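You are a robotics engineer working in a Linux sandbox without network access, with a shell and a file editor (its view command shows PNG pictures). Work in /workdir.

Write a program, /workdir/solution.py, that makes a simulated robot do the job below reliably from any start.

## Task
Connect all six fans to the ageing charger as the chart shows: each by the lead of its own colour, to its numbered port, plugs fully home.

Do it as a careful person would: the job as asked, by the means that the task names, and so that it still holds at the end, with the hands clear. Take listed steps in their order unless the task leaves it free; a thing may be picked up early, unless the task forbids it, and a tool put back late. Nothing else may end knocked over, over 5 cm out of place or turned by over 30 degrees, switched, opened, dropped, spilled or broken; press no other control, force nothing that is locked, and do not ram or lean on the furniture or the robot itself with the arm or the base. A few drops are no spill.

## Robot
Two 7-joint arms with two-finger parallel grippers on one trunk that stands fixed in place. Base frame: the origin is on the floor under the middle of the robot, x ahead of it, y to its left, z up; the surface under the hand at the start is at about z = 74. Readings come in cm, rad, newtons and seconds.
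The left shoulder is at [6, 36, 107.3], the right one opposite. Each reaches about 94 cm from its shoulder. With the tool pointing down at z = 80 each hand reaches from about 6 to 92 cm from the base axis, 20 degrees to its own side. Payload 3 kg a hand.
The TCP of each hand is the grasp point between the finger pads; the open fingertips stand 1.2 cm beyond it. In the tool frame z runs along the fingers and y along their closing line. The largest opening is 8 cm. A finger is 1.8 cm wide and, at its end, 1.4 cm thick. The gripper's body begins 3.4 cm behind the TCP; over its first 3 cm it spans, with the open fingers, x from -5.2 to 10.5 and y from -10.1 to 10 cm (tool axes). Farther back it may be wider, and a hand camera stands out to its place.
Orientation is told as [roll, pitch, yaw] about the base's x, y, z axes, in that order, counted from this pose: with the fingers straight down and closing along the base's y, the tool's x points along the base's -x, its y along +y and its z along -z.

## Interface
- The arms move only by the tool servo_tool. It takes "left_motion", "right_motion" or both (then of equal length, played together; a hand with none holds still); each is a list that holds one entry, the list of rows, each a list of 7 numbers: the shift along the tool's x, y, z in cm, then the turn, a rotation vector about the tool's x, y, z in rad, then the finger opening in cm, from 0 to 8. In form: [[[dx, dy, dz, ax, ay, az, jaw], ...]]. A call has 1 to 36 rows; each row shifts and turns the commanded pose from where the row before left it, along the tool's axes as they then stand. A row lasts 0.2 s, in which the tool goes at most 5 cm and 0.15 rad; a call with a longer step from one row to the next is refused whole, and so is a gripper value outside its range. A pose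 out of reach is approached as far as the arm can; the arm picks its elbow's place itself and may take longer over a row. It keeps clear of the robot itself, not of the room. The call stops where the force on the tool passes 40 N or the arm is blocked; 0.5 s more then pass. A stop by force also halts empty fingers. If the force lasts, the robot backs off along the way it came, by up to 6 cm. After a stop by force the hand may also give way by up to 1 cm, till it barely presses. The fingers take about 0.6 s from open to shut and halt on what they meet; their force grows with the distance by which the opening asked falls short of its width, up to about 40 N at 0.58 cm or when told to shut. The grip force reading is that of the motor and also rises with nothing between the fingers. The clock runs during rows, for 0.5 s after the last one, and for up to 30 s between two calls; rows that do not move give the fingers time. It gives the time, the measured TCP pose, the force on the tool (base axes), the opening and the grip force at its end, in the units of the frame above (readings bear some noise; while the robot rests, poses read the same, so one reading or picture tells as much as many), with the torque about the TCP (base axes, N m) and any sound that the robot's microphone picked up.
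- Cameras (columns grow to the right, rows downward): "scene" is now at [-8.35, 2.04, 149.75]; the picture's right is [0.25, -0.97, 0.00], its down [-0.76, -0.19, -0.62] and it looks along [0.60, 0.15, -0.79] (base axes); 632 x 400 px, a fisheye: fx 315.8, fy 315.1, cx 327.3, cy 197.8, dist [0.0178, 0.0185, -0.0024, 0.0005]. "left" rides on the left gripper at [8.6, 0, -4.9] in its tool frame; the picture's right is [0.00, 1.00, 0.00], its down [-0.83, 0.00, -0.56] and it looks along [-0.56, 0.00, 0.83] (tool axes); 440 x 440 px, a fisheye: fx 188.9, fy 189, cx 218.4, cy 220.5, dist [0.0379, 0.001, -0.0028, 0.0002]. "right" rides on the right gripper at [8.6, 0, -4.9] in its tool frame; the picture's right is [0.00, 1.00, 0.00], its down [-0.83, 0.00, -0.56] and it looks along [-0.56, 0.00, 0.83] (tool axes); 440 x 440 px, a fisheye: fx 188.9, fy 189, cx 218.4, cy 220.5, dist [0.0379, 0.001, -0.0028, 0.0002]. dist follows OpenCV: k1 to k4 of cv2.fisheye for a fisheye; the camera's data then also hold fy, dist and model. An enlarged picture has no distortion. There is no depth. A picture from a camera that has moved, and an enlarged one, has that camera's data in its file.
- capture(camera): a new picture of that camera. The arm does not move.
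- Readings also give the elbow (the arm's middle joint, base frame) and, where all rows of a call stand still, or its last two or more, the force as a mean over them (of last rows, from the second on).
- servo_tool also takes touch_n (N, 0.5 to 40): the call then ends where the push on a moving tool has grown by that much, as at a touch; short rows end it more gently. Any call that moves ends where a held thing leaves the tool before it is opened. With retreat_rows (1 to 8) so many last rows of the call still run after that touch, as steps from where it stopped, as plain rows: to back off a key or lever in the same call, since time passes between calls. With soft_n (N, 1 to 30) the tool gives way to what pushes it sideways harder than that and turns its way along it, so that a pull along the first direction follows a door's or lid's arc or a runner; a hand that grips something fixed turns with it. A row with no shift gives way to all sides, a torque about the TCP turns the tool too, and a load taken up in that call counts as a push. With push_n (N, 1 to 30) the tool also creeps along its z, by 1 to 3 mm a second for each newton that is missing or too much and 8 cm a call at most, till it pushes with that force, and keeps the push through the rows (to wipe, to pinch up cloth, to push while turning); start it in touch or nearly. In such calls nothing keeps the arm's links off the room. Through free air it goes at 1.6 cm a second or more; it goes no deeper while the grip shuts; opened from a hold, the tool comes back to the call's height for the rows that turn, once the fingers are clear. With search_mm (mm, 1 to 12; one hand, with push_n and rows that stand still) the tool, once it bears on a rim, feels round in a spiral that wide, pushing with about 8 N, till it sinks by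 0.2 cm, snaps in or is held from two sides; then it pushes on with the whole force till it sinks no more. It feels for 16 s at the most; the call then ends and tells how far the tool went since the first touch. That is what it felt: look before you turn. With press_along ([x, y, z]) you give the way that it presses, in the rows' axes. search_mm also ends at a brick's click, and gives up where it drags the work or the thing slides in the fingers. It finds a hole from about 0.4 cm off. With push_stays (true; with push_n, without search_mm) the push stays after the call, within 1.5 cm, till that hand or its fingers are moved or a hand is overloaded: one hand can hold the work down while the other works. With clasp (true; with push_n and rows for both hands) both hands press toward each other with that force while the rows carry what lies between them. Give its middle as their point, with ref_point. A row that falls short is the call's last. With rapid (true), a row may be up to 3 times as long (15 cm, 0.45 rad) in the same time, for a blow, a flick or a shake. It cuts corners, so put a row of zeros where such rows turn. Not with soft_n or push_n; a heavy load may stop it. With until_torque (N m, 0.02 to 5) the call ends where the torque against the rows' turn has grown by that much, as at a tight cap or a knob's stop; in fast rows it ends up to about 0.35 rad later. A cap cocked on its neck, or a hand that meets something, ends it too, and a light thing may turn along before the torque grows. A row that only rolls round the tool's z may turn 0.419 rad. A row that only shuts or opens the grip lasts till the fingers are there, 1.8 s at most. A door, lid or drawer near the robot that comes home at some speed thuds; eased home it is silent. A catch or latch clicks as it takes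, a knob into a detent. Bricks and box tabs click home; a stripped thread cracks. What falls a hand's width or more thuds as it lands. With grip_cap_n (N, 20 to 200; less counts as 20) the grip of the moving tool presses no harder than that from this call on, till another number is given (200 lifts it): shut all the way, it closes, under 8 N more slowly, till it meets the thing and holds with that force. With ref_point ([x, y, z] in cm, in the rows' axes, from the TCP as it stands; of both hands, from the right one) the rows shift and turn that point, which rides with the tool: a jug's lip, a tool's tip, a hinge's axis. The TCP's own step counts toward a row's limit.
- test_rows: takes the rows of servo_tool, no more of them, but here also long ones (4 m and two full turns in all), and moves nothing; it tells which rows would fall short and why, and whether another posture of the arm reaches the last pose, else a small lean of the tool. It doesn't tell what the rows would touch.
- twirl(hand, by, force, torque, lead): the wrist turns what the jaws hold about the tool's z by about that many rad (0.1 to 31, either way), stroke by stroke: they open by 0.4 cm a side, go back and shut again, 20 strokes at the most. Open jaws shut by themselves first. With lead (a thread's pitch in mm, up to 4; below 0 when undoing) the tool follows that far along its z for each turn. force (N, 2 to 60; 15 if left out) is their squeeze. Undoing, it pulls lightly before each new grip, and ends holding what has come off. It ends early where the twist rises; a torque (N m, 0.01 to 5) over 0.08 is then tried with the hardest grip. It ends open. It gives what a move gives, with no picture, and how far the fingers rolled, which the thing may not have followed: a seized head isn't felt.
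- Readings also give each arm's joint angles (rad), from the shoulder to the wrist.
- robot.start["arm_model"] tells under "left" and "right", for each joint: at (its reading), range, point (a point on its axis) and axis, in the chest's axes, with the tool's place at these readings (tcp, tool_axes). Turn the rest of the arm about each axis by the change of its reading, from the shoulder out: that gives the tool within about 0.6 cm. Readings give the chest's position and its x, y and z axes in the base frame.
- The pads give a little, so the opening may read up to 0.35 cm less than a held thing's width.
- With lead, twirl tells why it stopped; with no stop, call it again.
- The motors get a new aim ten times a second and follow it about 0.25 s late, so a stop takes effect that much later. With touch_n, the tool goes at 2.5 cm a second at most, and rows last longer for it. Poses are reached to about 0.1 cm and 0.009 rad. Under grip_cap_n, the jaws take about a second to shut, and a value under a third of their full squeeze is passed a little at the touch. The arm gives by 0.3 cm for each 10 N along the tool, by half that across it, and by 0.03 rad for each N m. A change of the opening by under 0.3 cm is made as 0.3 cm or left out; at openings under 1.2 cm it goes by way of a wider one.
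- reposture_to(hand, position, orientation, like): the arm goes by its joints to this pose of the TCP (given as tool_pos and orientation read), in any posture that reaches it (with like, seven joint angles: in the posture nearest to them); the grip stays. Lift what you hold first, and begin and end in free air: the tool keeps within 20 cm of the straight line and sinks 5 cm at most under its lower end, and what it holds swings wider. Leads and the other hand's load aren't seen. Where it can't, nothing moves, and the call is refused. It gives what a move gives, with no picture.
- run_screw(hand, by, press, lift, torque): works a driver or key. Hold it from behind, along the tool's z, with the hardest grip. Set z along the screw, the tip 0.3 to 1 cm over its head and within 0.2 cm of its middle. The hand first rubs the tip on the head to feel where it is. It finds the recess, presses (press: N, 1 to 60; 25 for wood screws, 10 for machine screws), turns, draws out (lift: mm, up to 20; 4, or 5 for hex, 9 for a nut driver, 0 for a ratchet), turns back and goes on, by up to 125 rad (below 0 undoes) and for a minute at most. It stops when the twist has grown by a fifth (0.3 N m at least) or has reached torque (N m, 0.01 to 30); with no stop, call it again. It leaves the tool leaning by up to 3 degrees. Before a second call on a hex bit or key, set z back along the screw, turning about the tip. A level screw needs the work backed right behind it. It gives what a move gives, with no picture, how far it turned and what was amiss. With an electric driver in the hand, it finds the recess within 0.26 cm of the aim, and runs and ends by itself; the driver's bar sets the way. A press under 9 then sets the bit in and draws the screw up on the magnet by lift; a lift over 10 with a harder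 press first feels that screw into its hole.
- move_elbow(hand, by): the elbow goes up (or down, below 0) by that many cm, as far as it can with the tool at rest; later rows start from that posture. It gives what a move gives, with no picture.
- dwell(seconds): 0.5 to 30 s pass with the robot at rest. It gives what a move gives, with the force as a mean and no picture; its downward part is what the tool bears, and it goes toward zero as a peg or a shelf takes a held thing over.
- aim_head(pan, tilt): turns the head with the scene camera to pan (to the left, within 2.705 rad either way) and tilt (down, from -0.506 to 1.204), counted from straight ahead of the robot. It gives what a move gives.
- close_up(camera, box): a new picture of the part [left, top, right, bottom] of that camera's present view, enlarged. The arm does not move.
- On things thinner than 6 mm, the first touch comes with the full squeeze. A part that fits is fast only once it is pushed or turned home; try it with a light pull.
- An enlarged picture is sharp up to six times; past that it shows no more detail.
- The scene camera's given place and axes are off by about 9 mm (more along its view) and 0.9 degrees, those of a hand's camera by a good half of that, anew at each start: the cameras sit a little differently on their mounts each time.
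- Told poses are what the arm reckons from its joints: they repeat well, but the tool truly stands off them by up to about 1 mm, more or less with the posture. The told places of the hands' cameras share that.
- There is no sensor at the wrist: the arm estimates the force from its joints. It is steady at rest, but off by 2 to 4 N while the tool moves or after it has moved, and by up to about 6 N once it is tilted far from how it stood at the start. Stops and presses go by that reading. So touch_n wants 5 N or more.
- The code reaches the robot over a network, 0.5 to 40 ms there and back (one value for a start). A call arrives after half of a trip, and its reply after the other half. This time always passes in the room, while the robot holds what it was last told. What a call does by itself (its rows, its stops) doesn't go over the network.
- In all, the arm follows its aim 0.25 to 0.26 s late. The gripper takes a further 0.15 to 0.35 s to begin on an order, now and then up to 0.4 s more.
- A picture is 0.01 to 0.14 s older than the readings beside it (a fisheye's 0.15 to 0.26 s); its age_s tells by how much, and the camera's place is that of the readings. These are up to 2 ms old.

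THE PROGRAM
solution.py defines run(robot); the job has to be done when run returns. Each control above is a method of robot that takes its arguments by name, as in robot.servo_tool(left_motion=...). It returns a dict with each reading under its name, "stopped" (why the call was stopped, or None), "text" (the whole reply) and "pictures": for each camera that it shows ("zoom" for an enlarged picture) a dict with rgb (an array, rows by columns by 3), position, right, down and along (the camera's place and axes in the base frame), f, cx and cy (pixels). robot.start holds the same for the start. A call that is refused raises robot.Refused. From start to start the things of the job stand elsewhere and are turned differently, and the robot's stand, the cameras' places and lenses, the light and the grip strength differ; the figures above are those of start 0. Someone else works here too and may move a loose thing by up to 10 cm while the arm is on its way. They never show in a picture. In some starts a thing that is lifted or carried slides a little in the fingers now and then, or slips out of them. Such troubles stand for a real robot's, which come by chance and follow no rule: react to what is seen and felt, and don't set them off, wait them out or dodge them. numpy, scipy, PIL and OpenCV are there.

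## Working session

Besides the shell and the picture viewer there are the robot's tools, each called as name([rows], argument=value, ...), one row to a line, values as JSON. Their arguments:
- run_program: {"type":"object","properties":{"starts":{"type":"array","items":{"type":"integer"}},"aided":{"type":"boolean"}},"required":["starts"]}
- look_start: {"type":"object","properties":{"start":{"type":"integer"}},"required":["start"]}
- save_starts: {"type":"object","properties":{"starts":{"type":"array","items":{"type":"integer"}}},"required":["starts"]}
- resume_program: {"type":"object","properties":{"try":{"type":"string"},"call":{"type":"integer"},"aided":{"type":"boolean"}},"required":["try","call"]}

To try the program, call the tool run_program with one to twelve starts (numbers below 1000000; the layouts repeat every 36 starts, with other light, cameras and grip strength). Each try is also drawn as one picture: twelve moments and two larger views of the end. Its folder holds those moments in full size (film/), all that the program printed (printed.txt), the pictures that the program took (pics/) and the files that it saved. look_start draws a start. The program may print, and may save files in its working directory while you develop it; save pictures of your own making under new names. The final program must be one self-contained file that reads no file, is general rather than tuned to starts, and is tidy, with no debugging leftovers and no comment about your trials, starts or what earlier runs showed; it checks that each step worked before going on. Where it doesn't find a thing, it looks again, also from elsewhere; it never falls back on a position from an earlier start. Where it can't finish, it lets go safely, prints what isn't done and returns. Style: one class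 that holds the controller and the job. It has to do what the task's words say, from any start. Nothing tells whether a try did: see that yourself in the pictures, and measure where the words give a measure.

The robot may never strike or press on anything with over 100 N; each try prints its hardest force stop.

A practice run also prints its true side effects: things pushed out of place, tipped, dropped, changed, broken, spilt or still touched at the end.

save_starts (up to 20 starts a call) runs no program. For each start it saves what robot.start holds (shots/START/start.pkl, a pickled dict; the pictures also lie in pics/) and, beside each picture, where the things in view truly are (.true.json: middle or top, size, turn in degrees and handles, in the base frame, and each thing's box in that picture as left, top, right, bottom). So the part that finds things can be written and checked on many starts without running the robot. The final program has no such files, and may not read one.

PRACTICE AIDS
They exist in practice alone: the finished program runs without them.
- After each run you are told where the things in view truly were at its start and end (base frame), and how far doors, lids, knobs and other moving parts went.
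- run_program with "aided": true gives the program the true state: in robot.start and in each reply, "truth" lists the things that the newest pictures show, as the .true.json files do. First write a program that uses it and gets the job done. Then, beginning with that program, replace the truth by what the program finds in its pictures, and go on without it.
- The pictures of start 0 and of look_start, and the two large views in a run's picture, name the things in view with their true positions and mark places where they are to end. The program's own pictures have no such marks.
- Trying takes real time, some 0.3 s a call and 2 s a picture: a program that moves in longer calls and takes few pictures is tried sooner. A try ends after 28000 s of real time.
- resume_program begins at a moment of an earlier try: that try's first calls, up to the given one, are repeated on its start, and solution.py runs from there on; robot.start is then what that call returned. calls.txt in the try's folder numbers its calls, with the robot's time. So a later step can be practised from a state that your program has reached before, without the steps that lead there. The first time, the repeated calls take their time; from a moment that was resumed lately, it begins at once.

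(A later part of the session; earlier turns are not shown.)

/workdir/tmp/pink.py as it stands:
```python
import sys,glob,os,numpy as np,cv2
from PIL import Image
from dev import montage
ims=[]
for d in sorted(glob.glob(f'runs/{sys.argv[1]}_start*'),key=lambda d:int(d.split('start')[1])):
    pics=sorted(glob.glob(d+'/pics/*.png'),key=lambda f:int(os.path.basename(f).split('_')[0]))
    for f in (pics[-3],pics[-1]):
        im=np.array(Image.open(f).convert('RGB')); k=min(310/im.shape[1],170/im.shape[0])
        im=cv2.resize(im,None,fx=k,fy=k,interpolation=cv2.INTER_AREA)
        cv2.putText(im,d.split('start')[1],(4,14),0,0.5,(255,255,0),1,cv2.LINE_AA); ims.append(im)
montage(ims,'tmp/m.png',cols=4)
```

run_program(starts=[3408,3445,3482,3519,3556,3593,3630,3667,3704,3741,3778,3815])

```text
start 3408: the program ran to its end; ended at 708 s after 535 calls; force stops 0; side effects: none; picture: runs/086_start3408/film.png
truly, at the start (base frame, cm): blue charge lead middle [40.9, 14.0, 74.2]; blue wide plug middle [53.4, 20.0, 74.4], turned -56.0 degrees; blue narrow plug middle [51.2, 23.3, 74.4], turned -56.0 degrees; yellow charge lead middle [38.1, 16.8, 74.3]; yellow wide plug middle [48.9, 8.0, 74.4], turned -120.0 degrees; yellow narrow plug middle [50.8, 11.5, 74.4], turned -121.0 degrees; green charge lead middle [43.9, -4.7, 74.3]; green wide plug middle [57.0, -2.6, 74.4], turned -77.0 degrees; green narrow plug middle [56.9, 1.4, 74.4], turned -73.0 degrees; purple charge lead middle [40.9, -11.0, 74.2]; purple wide plug middle [54.7, -9.2, 74.4], turned -89.0 degrees; purple narrow plug middle [54.7, -13.2, 74.4], turned -91.0 degrees; white charge lead middle [39.3, -21.0, 74.2]; white wide plug middle [53.2, -19.6, 74.4], turned -92.0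 degrees; white narrow plug middle [53.0, -23.6, 74.4], turned -92.0 degrees; pink charge lead middle [39.2, -31.2, 74.2]
truly, at the end (base frame, cm): blue charge lead middle [49.6, 13.7, 76.0]; blue wide plug middle [61.7, 1.5, 78.0], turned -90.0 degrees; blue narrow plug middle [61.9, 25.5, 79.0], turned -90.0 degrees; yellow charge lead middle [49.6, 6.9, 75.9]; yellow wide plug middle [61.8, -4.5, 78.0], turned -90.0 degrees; yellow narrow plug middle [61.9, 18.5, 79.0], turned -90.0 degrees; green charge lead middle [52.9, 1.5, 76.2]; green wide plug middle [61.8, 4.5, 78.0], turned -90.0 degrees; green narrow plug middle [61.9, 11.4, 79.0], turned -90.0 degrees; purple charge lead middle [48.7, -12.3, 75.8]; purple wide plug middle [61.7, -10.5, 78.0], turned -90.0 degrees; purple narrow plug middle [61.9, -17.5, 79.0], turned -90.0 degrees; white charge lead middle [49.5, -13.1, 76.1]; white wide plug middle [61.7, -1.5, 78.0], turned -90.0 degrees; white narrow plug middle [61.9, -24.4, 79.0], turned -90.0 degrees; pink charge lead middle [49.7, -19.8, 76.1]
All six fans are connected as the chart shows.

start 3445: the program ran to its end; ended at 704 s after 525 calls; force stops 0; side effects: none; picture: runs/086_start3445/film.png
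truly, at the start (base frame, cm): blue charge lead middle [47.6, 20.3, 74.2]; blue wide plug middle [61.2, 23.0, 74.4], turned -70.0 degrees; blue narrow plug middle [59.9, 26.8, 74.4], turned -70.0 degrees; yellow charge lead middle [51.9, 5.9, 74.3]; yellow wide plug middle [65.6, 8.3, 74.4], turned -72.0 degrees; yellow narrow plug middle [64.3, 12.1, 74.4], turned -72.0 degrees; green charge lead middle [48.1, 4.3, 74.3]; green wide plug middle [60.3, -2.6, 74.4], turned -111.0 degrees; green narrow plug middle [61.6, 1.1, 74.4], turned -109.0 degrees; purple charge lead middle [50.0, -7.8, 74.2]; purple wide plug middle [63.9, -8.9, 74.4], turned -103.0 degrees; purple narrow plug middle [63.0, -12.8, 74.4], turned -103.0 degrees; white charge lead middle [53.5, -17.5, 74.2]; white wide plug middle [67.6, -18.1, 74.4], turned -101.0 degrees; white narrow plug middle [66.5, -21.9, 74.4], turned -104.0 degrees; pink charge lead middle [56.2, -25.2, 74.2]
truly, at the end (base frame, cm): blue charge lead middle [59.6, 13.7, 76.2]; blue wide plug middle [71.8, 1.5, 78.0], turned -90.0 degrees; blue narrow plug middle [71.9, 25.5, 79.0], turned -90.0 degrees; yellow charge lead middle [59.5, 7.3, 76.0]; yellow wide plug middle [71.7, -4.5, 78.0], turned -92.0 degrees; yellow narrow plug middle [71.9, 18.5, 79.0], turned -90.0 degrees; green charge lead middle [58.4, 8.2, 75.8]; green wide plug middle [71.7, 4.5, 78.0], turned -90.0 degrees; green narrow plug middle [71.9, 11.5, 79.0], turned -90.0 degrees; purple charge lead middle [58.6, -14.5, 75.5]; purple wide plug middle [71.7, -10.5, 78.0], turned -90.0 degrees; purple narrow plug middle [71.9, -17.6, 79.0], turned -90.0 degrees; white charge lead middle [60.6, -12.8, 76.3]; white wide plug middle [71.7, -1.5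, 78.0], turned -90.0 degrees; white narrow plug middle [71.9, -24.4, 79.0], turned -92.0 degrees; pink charge lead middle [61.0, -20.0, 76.4]
All six fans are connected as the chart shows.

start 3482: the program ran to its end; ended at 646 s after 499 calls; force stops 0; side effects: none; picture: runs/086_start3482/film.png
truly, at the start (base frame, cm): blue charge lead middle [58.2, 12.0, 74.2]; blue wide plug middle [71.9, 9.4, 74.4], turned -92.0 degrees; blue narrow plug middle [72.1, 13.4, 74.4], turned -92.0 degrees; yellow charge lead middle [52.0, -0.7, 74.2]; yellow wide plug middle [65.8, -2.5, 74.4], turned -89.0 degrees; yellow narrow plug middle [65.7, 1.5, 74.4], turned -89.0 degrees; green charge lead middle [55.4, -13.2, 74.2]; green wide plug middle [69.3, -12.4, 74.4], turned -78.0 degrees; green narrow plug middle [68.5, -8.4, 74.4], turned -78.0 degrees; purple charge lead middle [58.0, -19.8, 74.2]; purple wide plug middle [71.4, -19.6, 74.4], turned -88.0 degrees; purple narrow plug middle [71.6, -23.6, 74.4], turned -88.0 degrees; white charge lead middle [51.7, -24.0, 74.2]; white wide plug middle [65.6, -24.9, 74.4], turned -102.0 degrees; white narrow plug middle [64.7, -28.8, 74.4], turned -102.0 degrees; pink charge lead middle [52.1, -44.0, 74.2]
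truly, at the end (base frame, cm): blue charge lead middle [64.6, 3.7, 76.3]; blue wide plug middle [76.8, -8.5, 78.0], turned -90.0 degrees; blue narrow plug middle [76.9, 15.5, 79.0], turned -90.0 degrees; yellow charge lead middle [64.7, -3.3, 75.7]; yellow wide plug middle [76.7, -14.5, 77.9], turned -90.0 degrees; yellow narrow plug middle [76.9, 8.4, 79.0], turned -90.0 degrees; green charge lead middle [64.3, -0.9, 76.1]; green wide plug middle [76.8, -5.5, 78.0], turned -90.0 degrees; green narrow plug middle [76.9, 1.4, 79.0], turned -90.0 degrees; purple charge lead middle [63.6, -24.0, 75.7]; purple wide plug middle [76.7, -20.5, 78.0], turned -90.0 degrees; purple narrow plug middle [76.9, -27.4, 79.0], turned -90.0 degrees; white charge lead middle [64.6, -23.1, 76.1]; white wide plug middle [76.8, -11.5, 78.0], turned -90.0 degrees; white narrow plug middle [76.9, -34.5, 79.0], turned -90.0 degrees; pink charge lead middle [64.7, -29.7, 76.1]
All six fans are connected as the chart shows.

start 3519: the program ran to its end; ended at 715 s after 554 calls; force stops 0; side effects: none; picture: runs/086_start3519/film.png
truly, at the start (base frame, cm): blue charge lead middle [51.0, -0.5, 74.3]; blue wide plug middle [64.7, -1.8, 74.4], turned -92.0 degrees; blue narrow plug middle [64.8, 1.4, 74.4], turned -83.0 degrees; yellow charge lead middle [57.4, 4.0, 74.2]; yellow wide plug middle [71.3, 4.7, 74.4], turned -79.0 degrees; yellow narrow plug middle [70.5, 8.6, 74.4], turned -79.0 degrees; green charge lead middle [53.0, -5.3, 74.2]; green wide plug middle [66.6, -10.1, 74.4], turned -102.0 degrees; green narrow plug middle [66.3, -6.1, 74.4], turned -99.0 degrees; purple charge lead middle [54.3, -18.6, 74.2]; purple wide plug middle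 [68.0, -16.0, 74.4], turned -87.0 degrees; purple narrow plug middle [68.1, -20.0, 74.4], turned -87.0 degrees; white charge lead middle [56.7, -32.0, 74.2]; white wide plug middle [70.1, -28.1, 74.4], turned -82.0 degrees; white narrow plug middle [70.5, -32.0, 74.4], turned -84.0 degrees; pink charge lead middle [56.2, -35.6, 74.4]
truly, at the end (base frame, cm): blue charge lead middle [64.8, 1.6, 76.2]; blue wide plug middle [76.7, -8.5, 78.0], turned -89.0 degrees; blue narrow plug middle [76.9, 15.4, 79.0], turned -90.0 degrees; yellow charge lead middle [64.7, -1.2, 76.2]; yellow wide plug middle [76.8, -14.5, 78.0], turned -90.0 degrees; yellow narrow plug middle [76.9, 8.6, 79.0], turned -90.0 degrees; green charge lead middle [63.5, -1.4, 75.8]; green wide plug middle [76.7, -5.5, 78.0], turned -90.0 degrees; green narrow plug middle [76.9, 1.5, 79.0], turned -90.0 degrees; purple charge lead middle [63.5, -24.9, 75.7]; purple wide plug middle [76.7, -20.5, 78.0], turned -90.0 degrees; purple narrow plug middle [76.9, -27.5, 79.0], turned -90.0 degrees; white charge lead middle [64.6, -22.8, 75.9]; white wide plug middle [76.7, -11.4, 78.0], turned -92.0 degrees; white narrow plug middle [76.9, -34.5, 79.0], turned -90.0 degrees; pink charge lead middle [64.7, -29.8, 76.1]
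All six fans are connected as the chart shows.

start 3556: the program ran to its end; ended at 617 s after 479 calls; force stops 0; side effects: none; picture: runs/086_start3556/film.png
truly, at the start (base frame, cm): blue charge lead middle [38.7, 33.7, 74.2]; blue wide plug middle [52.2, 30.1, 74.4], turned -96.0 degrees; blue narrow plug middle [52.6, 34.1, 74.4], turned -96.0 degrees; yellow charge lead middle [37.9, 15.8, 74.2]; yellow wide plug middle [51.7, 18.4, 74.4], turned -78.0 degrees; yellow narrow plug middle [49.9, 22.2, 74.4], turned -78.0 degrees; green charge lead middle [38.9, 16.2, 74.4]; green wide plug middle [51.0, 9.3, 74.4], turned -110.0 degrees; green narrow plug middle [52.3, 13.0, 74.4], turned -107.0 degrees; purple charge lead middle [43.8, 4.2, 74.4]; purple wide plug middle [57.4, 8.2, 74.4], turned -105.0 degrees; purple narrow plug middle [56.3, 4.4, 74.4], turned -105.0 degrees; white charge lead middle [44.8, 2.8, 74.2]; white wide plug middle [57.8, -2.2, 74.4], turned -119.0 degrees; white narrow plug middle [55.8, -5.7, 74.4], turned -119.0 degrees; pink charge lead middle [35.7, -18.6, 74.2]
truly, at the end (base frame, cm): blue charge lead middle [49.6, 23.8, 76.2]; blue wide plug middle [61.8, 11.5, 78.0], turned -90.0 degrees; blue narrow plug middle [61.9, 35.5, 79.0], turned -90.0 degrees; yellow charge lead middle [49.6, 17.4, 76.1]; yellow wide plug middle [61.8, 5.5, 78.0], turned -90.0 degrees; yellow narrow plug middle [61.9, 28.5, 79.0], turned -90.0 degrees; green charge lead middle [48.5, 18.9, 75.8]; green wide plug middle [61.7, 14.5, 77.9], turned -90.0 degrees; green narrow plug middle [61.9, 21.5, 79.0], turned -90.0 degrees; purple charge lead middle [49.9, -7.9, 76.0]; purple wide plug middle [61.7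, -0.5, 77.9], turned -90.0 degrees; purple narrow plug middle [61.9, -7.5, 79.0], turned -90.0 degrees; white charge lead middle [49.7, -3.0, 75.8]; white wide plug middle [61.7, 8.6, 78.0], turned -92.0 degrees; white narrow plug middle [61.9, -14.4, 79.0], turned -91.0 degrees; pink charge lead middle [49.7, -9.7, 76.2]
All six fans are connected as the chart shows.

start 3593: the program ran to its end; ended at 685 s after 527 calls; force stops 0; side effects: none; picture: runs/086_start3593/film.png
truly, at the start (base frame, cm): blue charge lead middle [53.4, 27.2, 74.2]; blue wide plug middle [67.1, 24.6, 74.4], turned -92.0 degrees; blue narrow plug middle [67.3, 28.6, 74.4], turned -92.0 degrees; yellow charge lead middle [48.8, 16.7, 74.2]; yellow wide plug middle [60.4, 9.1, 74.4], turned -115.0 degrees; yellow narrow plug middle [62.1, 12.7, 74.4], turned -115.0 degrees; green charge lead middle [54.5, 8.6, 74.3]; green wide plug middle [67.5, 4.2, 74.4], turned -100.0 degrees; green narrow plug middle [68.1, 8.1, 74.4], turned -100.0 degrees; purple charge lead middle [50.4, 2.1, 74.2]; purple wide plug middle [63.6, -2.3, 74.4], turned -117.0 degrees; purple narrow plug middle [61.8, -5.9, 74.4], turned -117.0 degrees; white charge lead middle [50.5, -20.6, 74.2]; white wide plug middle [64.3, -18.4, 74.4], turned -88.0 degrees; white narrow plug middle [64.1, -22.1, 74.4], turned -93.0 degrees; pink charge lead middle [44.7, -25.3, 74.3]
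truly, at the end (base frame, cm): blue charge lead middle [59.7, 14.3, 76.0]; blue wide plug middle [71.8, 1.5, 78.0], turned -90.0 degrees; blue narrow plug middle [71.9, 25.6, 79.0], turned -90.0 degrees; yellow charge lead middle [59.6, 7.3, 75.9]; yellow wide plug middle [71.7, -4.6, 78.0], turned -87.0 degrees; yellow narrow plug middle [71.9, 18.4, 79.0], turned -90.0 degrees; green charge lead middle [58.9, 7.1, 75.5]; green wide plug middle [71.7, 4.5, 78.0], turned -92.0 degrees; green narrow plug middle [71.9, 11.3, 78.9], turned -87.0 degrees; purple charge lead middle [58.4, -14.5, 75.8]; purple wide plug middle [71.7, -10.6, 78.0], turned -88.0 degrees; purple narrow plug middle [71.9, -17.5, 79.0], turned -90.0 degrees; white charge lead middle [59.8, -14.4, 76.3]; white wide plug middle [71.7, -1.5, 78.0], turned -89.0 degrees; white narrow plug middle [71.9, -24.5, 79.0], turned -90.0 degrees; pink charge lead middle [59.7, -18.4, 76.3]
All six fans are connected as the chart shows.

start 3630: the program ran to its end; ended at 535 s after 414 calls; force stops 0; side effects: none; picture: runs/086_start3630/film.png
truly, at the start (base frame, cm): blue charge lead middle [53.0, 12.9, 74.2]; blue wide plug middle [66.8, 10.6, 74.4], turned -91.0 degrees; blue narrow plug middle [66.8, 14.6, 74.4], turned -91.0 degrees; yellow charge lead middle [51.1, -0.3, 74.2]; yellow wide plug middle [64.8, -3.0, 74.4], turned -93.0 degrees; yellow narrow plug middle [65.0, 1.0, 74.4], turned -93.0 degrees; green charge lead middle [55.9, -10.2, 74.2]; green wide plug middle [69.7, -11.3, 74.4], turned -86.0 degrees; green narrow plug middle [69.5, -7.3, 74.4], turned -86.0 degrees; purple charge lead middle [59.3, -16.6, 74.2]; purple wide plug middle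 [73.2, -15.9, 74.4], turned -96.0 degrees; purple narrow plug middle [72.8, -19.9, 74.4], turned -96.0 degrees; white charge lead middle [59.0, -28.8, 74.2]; white wide plug middle [72.9, -27.7, 74.4], turned -94.0 degrees; white narrow plug middle [72.6, -31.7, 74.4], turned -94.0 degrees; pink charge lead middle [53.0, -35.9, 74.2]
truly, at the end (base frame, cm): blue charge lead middle [64.6, 3.7, 76.2]; blue wide plug middle [76.8, -8.5, 78.0], turned -90.0 degrees; blue narrow plug middle [76.9, 15.4, 79.0], turned -90.0 degrees; yellow charge lead middle [64.6, -3.1, 76.0]; yellow wide plug middle [76.7, -14.6, 78.0], turned -87.0 degrees; yellow narrow plug middle [76.9, 8.5, 79.0], turned -90.0 degrees; green charge lead middle [63.6, -0.4, 75.8]; green wide plug middle [76.7, -5.4, 78.0], turned -91.0 degrees; green narrow plug middle [76.9, 1.6, 79.0], turned -90.0 degrees; purple charge lead middle [63.7, -23.6, 75.6]; purple wide plug middle [76.7, -20.6, 78.0], turned -87.0 degrees; purple narrow plug middle [76.9, -27.4, 79.0], turned -90.0 degrees; white charge lead middle [64.8, -24.5, 76.1]; white wide plug middle [76.7, -11.6, 78.0], turned -87.0 degrees; white narrow plug middle [76.9, -34.5, 79.0], turned -90.0 degrees; pink charge lead middle [64.7, -28.4, 76.2]
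All six fans are connected as the chart shows.

start 3667: the program ran to its end; ended at 666 s after 517 calls; force stops 0; side effects: none; picture: runs/086_start3667/film.png
truly, at the start (base frame, cm): blue charge lead middle [45.1, 18.1, 74.2]; blue wide plug middle [59.0, 19.2, 74.4], turned -77.0 degrees; blue narrow plug middle [58.1, 23.1, 74.4], turned -77.0 degrees; yellow charge lead middle [56.0, 15.2, 74.3]; yellow wide plug middle [69.3, 16.4, 74.4], turned -89.0 degrees; yellow narrow plug middle [69.2, 20.4, 74.4], turned -89.0 degrees; green charge lead middle [53.6, 9.1, 74.2]; green wide plug middle [65.9, 2.7, 74.4], turned -109.0 degrees; green narrow plug middle [67.2, 6.5, 74.4], turned -109.0 degrees; purple charge lead middle [49.0, -1.8, 74.2]; purple wide plug middle [62.9, -3.2, 74.4], turned -104.0 degrees; purple narrow plug middle [61.9, -7.1, 74.4], turned -104.0 degrees; white charge lead middle [47.1, -16.0, 74.2]; white wide plug middle [60.9, -13.7, 74.4], turned -89.0 degrees; white narrow plug middle [60.9, -17.7, 74.4], turned -89.0 degrees; pink charge lead middle [55.1, -33.2, 74.2]
truly, at the end (base frame, cm): blue charge lead middle [59.6, 13.6, 76.2]; blue wide plug middle [71.8, 1.5, 78.0], turned -90.0 degrees; blue narrow plug middle [71.9, 25.5, 79.0], turned -90.0 degrees; yellow charge lead middle [59.6, 6.5, 76.0]; yellow wide plug middle [71.7, -4.5, 78.0], turned -92.0 degrees; yellow narrow plug middle [71.9, 18.5, 79.0], turned -90.0 degrees; green charge lead middle [59.1, 11.4, 75.7]; green wide plug middle [71.8, 4.5, 78.0], turned -90.0 degrees; green narrow plug middle [71.9, 11.5, 79.0], turned -90.0 degrees; purple charge lead middle [58.4, -14.1, 75.8]; purple wide plug middle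 [71.7, -10.6, 78.0], turned -87.0 degrees; purple narrow plug middle [71.9, -17.6, 79.0], turned -90.0 degrees; white charge lead middle [59.6, -13.2, 75.9]; white wide plug middle [71.7, -1.5, 78.0], turned -90.0 degrees; white narrow plug middle [71.9, -24.6, 79.0], turned -90.0 degrees; pink charge lead middle [59.7, -19.8, 76.1]
All six fans are connected as the chart shows.

start 3704: the program ran to its end; ended at 1733 s after 1238 calls; force stops 1, the hardest at 139 N; side effects: none; picture: runs/086_start3704/film.png
truly, at the start (base frame, cm): blue charge lead middle [52.0, 31.4, 74.2]; blue wide plug middle [65.8, 29.4, 74.4], turned -90.0 degrees; blue narrow plug middle [65.8, 33.4, 74.4], turned -90.0 degrees; yellow charge lead middle [50.9, 10.4, 74.2]; yellow wide plug middle [64.1, 14.8, 74.4], turned -63.0 degrees; yellow narrow plug middle [62.3, 18.4, 74.4], turned -63.0 degrees; green charge lead middle [49.7, -2.2, 74.3]; green wide plug middle [62.5, 3.0, 74.4], turned -64.0 degrees; green narrow plug middle [60.6, 6.4, 74.4], turned -59.0 degrees; purple charge lead middle [50.2, -6.1, 74.4]; purple wide plug middle [64.2, -3.7, 74.4], turned -90.0 degrees; purple narrow plug middle [63.7, -7.7, 74.4], turned -86.0 degrees; white charge lead middle [49.8, -11.8, 74.3]; white wide plug middle [63.7, -12.0, 74.4], turned -100.0 degrees; white narrow plug middle [63.1, -16.0, 74.4], turned -100.0 degrees; pink charge lead middle [47.3, -26.4, 74.2]
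truly, at the end (base frame, cm): blue charge lead middle [59.7, 18.9, 76.1]; blue wide plug middle [71.8, 6.5, 78.0], turned -90.0 degrees; blue narrow plug middle [71.9, 30.5, 79.0], turned -90.0 degrees; yellow charge lead middle [59.6, 12.1, 76.0]; yellow wide plug middle [71.7, 0.5, 78.0], turned -90.0 degrees; yellow narrow plug middle [71.9, 23.5, 79.0], turned -90.0 degrees; green charge lead middle [64.4, 4.0, 76.1]; green wide plug middle [71.7, 9.5, 78.0], turned -92.0 degrees; green narrow plug middle [71.9, 16.4, 79.0], turned -89.0 degrees; purple charge lead middle [63.8, -8.1, 75.9]; purple wide plug middle [58.8, -3.9, 74.9], turned 112.0 degrees; purple narrow plug middle [71.9, -12.6, 79.0], turned 90.0 degrees; white charge lead middle [60.9, -8.2, 76.0]; white wide plug middle [71.7, 3.5, 77.9], turned -90.0 degrees; white narrow plug middle [71.9, -19.5, 79.0], turned -90.0 degrees; pink charge lead middle [59.9, -13.1, 76.2]
Not done: the purple lead is not fully home in the charger.

start 3741: the program ran to its end; ended at 902 s after 698 calls; force stops 0; side effects: none; picture: runs/086_start3741/film.png
truly, at the start (base frame, cm): blue charge lead middle [48.3, 28.9, 74.4]; blue wide plug middle [62.3, 28.2, 74.4], turned -84.0 degrees; blue narrow plug middle [61.7, 32.1, 74.4], turned -84.0 degrees; yellow charge lead middle [44.5, 26.2, 74.2]; yellow wide plug middle [55.2, 17.3, 74.4], turned -123.0 degrees; yellow narrow plug middle [57.3, 20.7, 74.4], turned -123.0 degrees; green charge lead middle [50.5, 16.3, 74.4]; green wide plug middle [62.9, 10.4, 74.4], turned -107.0 degrees; green narrow plug middle [64.0, 14.3, 74.4], turned -107.0 degrees; purple charge lead middle [50.6, 9.3, 74.2]; purple wide plug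 middle [63.7, 4.6, 74.4], turned -118.0 degrees; purple narrow plug middle [61.8, 1.1, 74.4], turned -118.0 degrees; white charge lead middle [42.3, -10.8, 74.2]; white wide plug middle [56.2, -9.6, 74.4], turned -94.0 degrees; white narrow plug middle [55.9, -13.6, 74.4], turned -94.0 degrees; pink charge lead middle [50.3, -26.3, 74.2]
truly, at the end (base frame, cm): blue charge lead middle [57.7, 17.8, 76.6]; blue wide plug middle [66.8, 6.5, 78.0], turned -90.0 degrees; blue narrow plug middle [66.9, 30.3, 79.0], turned -88.0 degrees; yellow charge lead middle [57.0, 14.3, 76.1]; yellow wide plug middle [66.7, 0.5, 78.0], turned -90.0 degrees; yellow narrow plug middle [66.9, 23.4, 79.0], turned -90.0 degrees; green charge lead middle [53.5, 13.1, 75.8]; green wide plug middle [66.7, 9.5, 78.0], turned -92.0 degrees; green narrow plug middle [66.9, 16.4, 79.0], turned -90.0 degrees; purple charge lead middle [54.8, -6.5, 75.8]; purple wide plug middle [66.7, -5.5, 78.0], turned -90.0 degrees; purple narrow plug middle [66.9, -12.6, 79.0], turned -90.0 degrees; white charge lead middle [54.6, -8.0, 76.0]; white wide plug middle [66.7, 3.5, 78.0], turned -91.0 degrees; white narrow plug middle [66.9, -19.5, 79.0], turned -90.0 degrees; pink charge lead middle [54.8, -15.3, 76.0]
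All six fans are connected as the chart shows.

start 3778: the program ran to its end; ended at 2138 s after 1426 calls; force stops 3, the hardest at 40 N; side effects: none; picture: runs/086_start3778/film.png
truly, at the start (base frame, cm): blue charge lead middle [40.1, 25.2, 74.3]; blue wide plug middle [52.6, 19.8, 74.4], turned -110.0 degrees; blue narrow plug middle [54.2, 23.4, 74.4], turned -104.0 degrees; yellow charge lead middle [42.9, 18.3, 74.2]; yellow wide plug middle [53.8, 9.4, 74.4], turned -121.0 degrees; yellow narrow plug middle [55.5, 13.1, 74.4], turned -121.0 degrees; green charge lead middle [41.1, 1.7, 74.3]; green wide plug middle [55.0, 1.3, 74.4], turned -85.0 degrees; green narrow plug middle [54.4, 5.5, 74.4], turned -89.0 degrees; purple charge lead middle [44.6, -1.0, 74.2]; purple wide plug middle [56.6, -7.9, 74.4], turned -128.0 degrees; purple narrow plug middle [54.1, -11.0, 74.4], turned -129.0 degrees; white charge lead middle [42.2, -12.0, 74.2]; white wide plug middle [55.3, -16.8, 74.4], turned -119.0 degrees; white narrow plug middle [53.4, -20.3, 74.4], turned -119.0 degrees; pink charge lead middle [32.7, -27.6, 74.1]
truly, at the end (base frame, cm): blue charge lead middle [51.5, 9.4, 76.2]; blue wide plug middle [61.7, 1.5, 78.0], turned -90.0 degrees; blue narrow plug middle [61.9, 25.4, 79.0], turned -89.0 degrees; yellow charge lead middle [50.8, 3.8, 76.4]; yellow wide plug middle [61.8, -4.5, 78.0], turned -90.0 degrees; yellow narrow plug middle [61.9, 18.5, 79.0], turned -90.0 degrees; green charge lead middle [52.3, 0.9, 75.8]; green wide plug middle [61.7, 4.5, 78.0], turned -90.0 degrees; green narrow plug middle [61.9, 11.4, 79.0], turned -89.0 degrees; purple charge lead middle [54.2, -8.8, 76.3];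 purple wide plug middle [61.7, -10.5, 78.0], turned 90.0 degrees; purple narrow plug middle [61.9, -17.4, 79.0], turned -91.0 degrees; white charge lead middle [53.1, -9.6, 76.5]; white wide plug middle [61.7, -1.5, 78.0], turned 90.0 degrees; white narrow plug middle [61.9, -24.4, 79.0], turned -91.0 degrees; pink charge lead middle [49.6, -19.4, 76.2]
A step broke off: RuntimeError('the right hand met something')
All six fans are connected as the chart shows.

start 3815: the program ran to its end; ended at 512 s after 405 calls; force stops 0; side effects: none; picture: runs/086_start3815/film.png
truly, at the start (base frame, cm): blue charge lead middle [50.4, 18.9, 74.2]; blue wide plug middle [63.3, 13.4, 74.4], turned -105.0 degrees; blue narrow plug middle [64.3, 17.3, 74.4], turned -105.0 degrees; yellow charge lead middle [51.0, 11.5, 74.2]; yellow wide plug middle [62.6, 3.7, 74.4], turned -116.0 degrees; yellow narrow plug middle [64.3, 7.3, 74.4], turned -116.0 degrees; green charge lead middle [48.9, -3.7, 74.2]; green wide plug middle [62.5, -6.3, 74.4], turned -92.0 degrees; green narrow plug middle [62.7, -2.3, 74.4], turned -92.0 degrees; purple charge lead middle [48.9, -14.4, 74.2]; purple wide plug middle [62.4, -11.3, 74.4], turned -85.0 degrees; purple narrow plug middle [62.7, -15.3, 74.4], turned -85.0 degrees; white charge lead middle [48.0, -22.8, 74.2]; white wide plug middle [61.4, -19.0, 74.4], turned -83.0 degrees; white narrow plug middle [61.9, -23.0, 74.4], turned -83.0 degrees; pink charge lead middle [52.6, -37.5, 74.2]
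truly, at the end (base frame, cm): blue charge lead middle [59.6, 8.8, 76.2]; blue wide plug middle [71.8, -3.5, 78.0], turned -90.0 degrees; blue narrow plug middle [71.9, 20.5, 79.0], turned -90.0 degrees; yellow charge lead middle [59.5, 2.3, 76.0]; yellow wide plug middle [71.7, -9.4, 78.0], turned -92.0 degrees; yellow narrow plug middle [71.9, 13.4, 79.0], turned -90.0 degrees; green charge lead middle [58.4, 3.2, 75.9]; green wide plug middle [71.7, -0.5, 78.0], turned -92.0 degrees; green narrow plug middle [71.9, 6.5, 79.0], turned -90.0 degrees; purple charge lead middle [58.8, -21.5, 75.8]; purple wide plug middle [71.7, -15.6, 78.0], turned -88.0 degrees; purple narrow plug middle [71.9, -22.5, 79.0], turned -90.0 degrees; white charge lead middle [59.5, -18.0, 76.0]; white wide plug middle [71.7, -6.6, 78.0], turned -88.0 degrees; white narrow plug middle [71.9, -29.4, 79.0], turned -90.0 degrees; pink charge lead middle [59.7, -24.7, 76.3]
All six fans are connected as the chart shows.
```

```bash
cd /workdir; awk 'NF>4' runs/086_start3704/calls.txt | cut -c1-220; echo; awk 'NF>4' runs/086_start3778/calls.txt | cut -c1-220; ls runs/086_start3704 runs/086_start3704/film; cat runs/086_start3704/printed.txt
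```

```text
runs/086_start3704:
calls.txt
film
film.png
pics
printed.txt
solution.py

runs/086_start3704/film:
00_0s.png
01_43s.png
02_93s.png
03_165s.png
04_258s.png
05_395s.png
06_571s.png
07_708s.png
08_878s.png
09_1141s.png
10_1407s.png
11_1733s.png
Not done: the purple lead is not fully home in the charger.
```

View /workdir/runs/086_start3704/film.png

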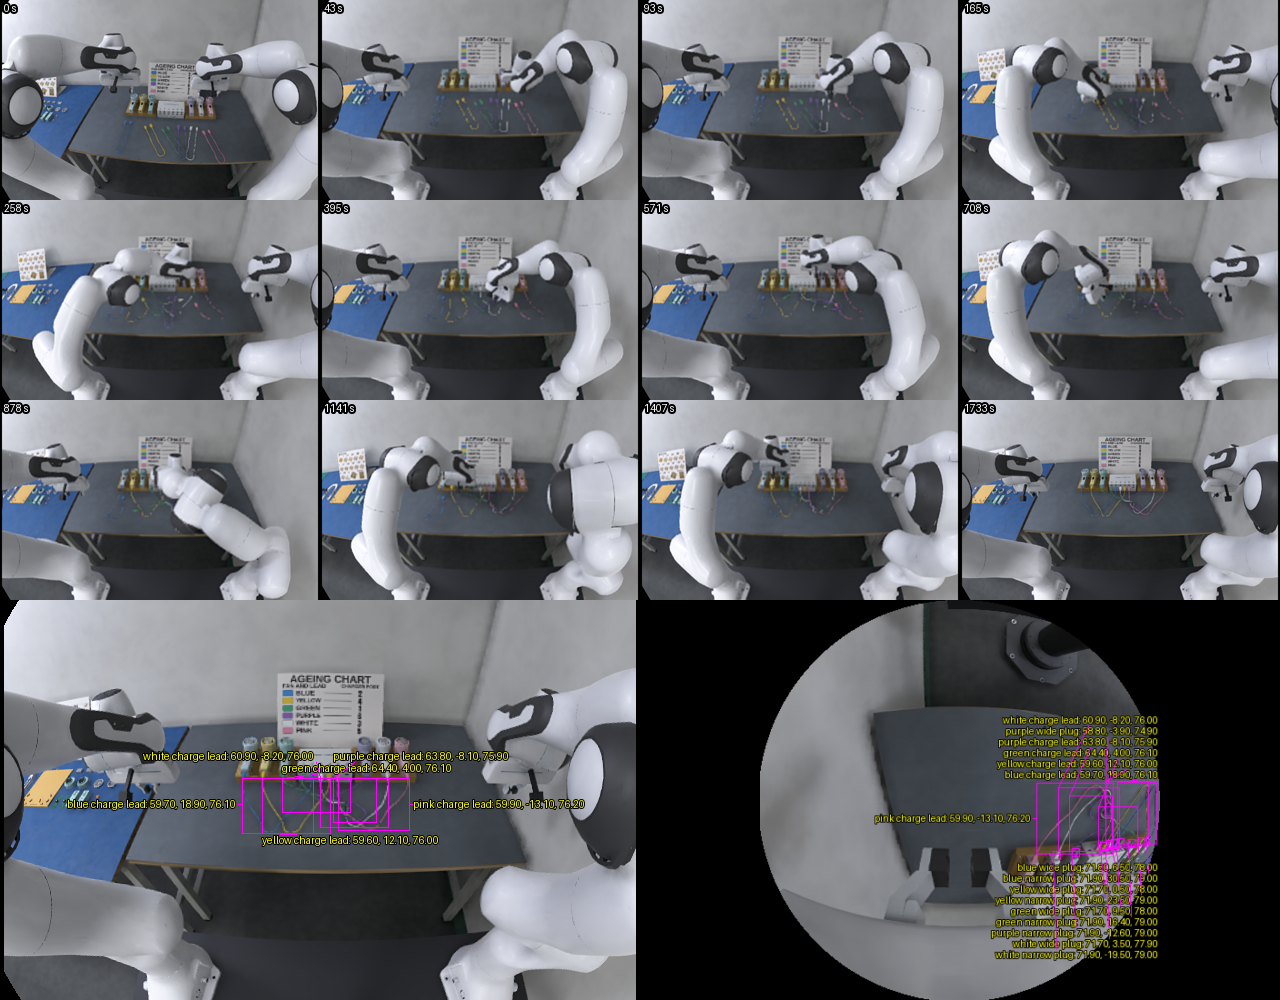

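```bash
cd /workdir; cmp solution.py tmp/final_v17.py && echo same; wc -l solution.py; PYTHONPATH=$PYTHONPATH:. python3 tmp/pink.py 086; ls runs/086_start3704; cat runs/086_start3704/printed.txt | tail -40
```

```text
same
1509 solution.py
calls.txt
film
film.png
pics
printed.txt
solution.py
Not done: the purple lead is not fully home in the charger.
```

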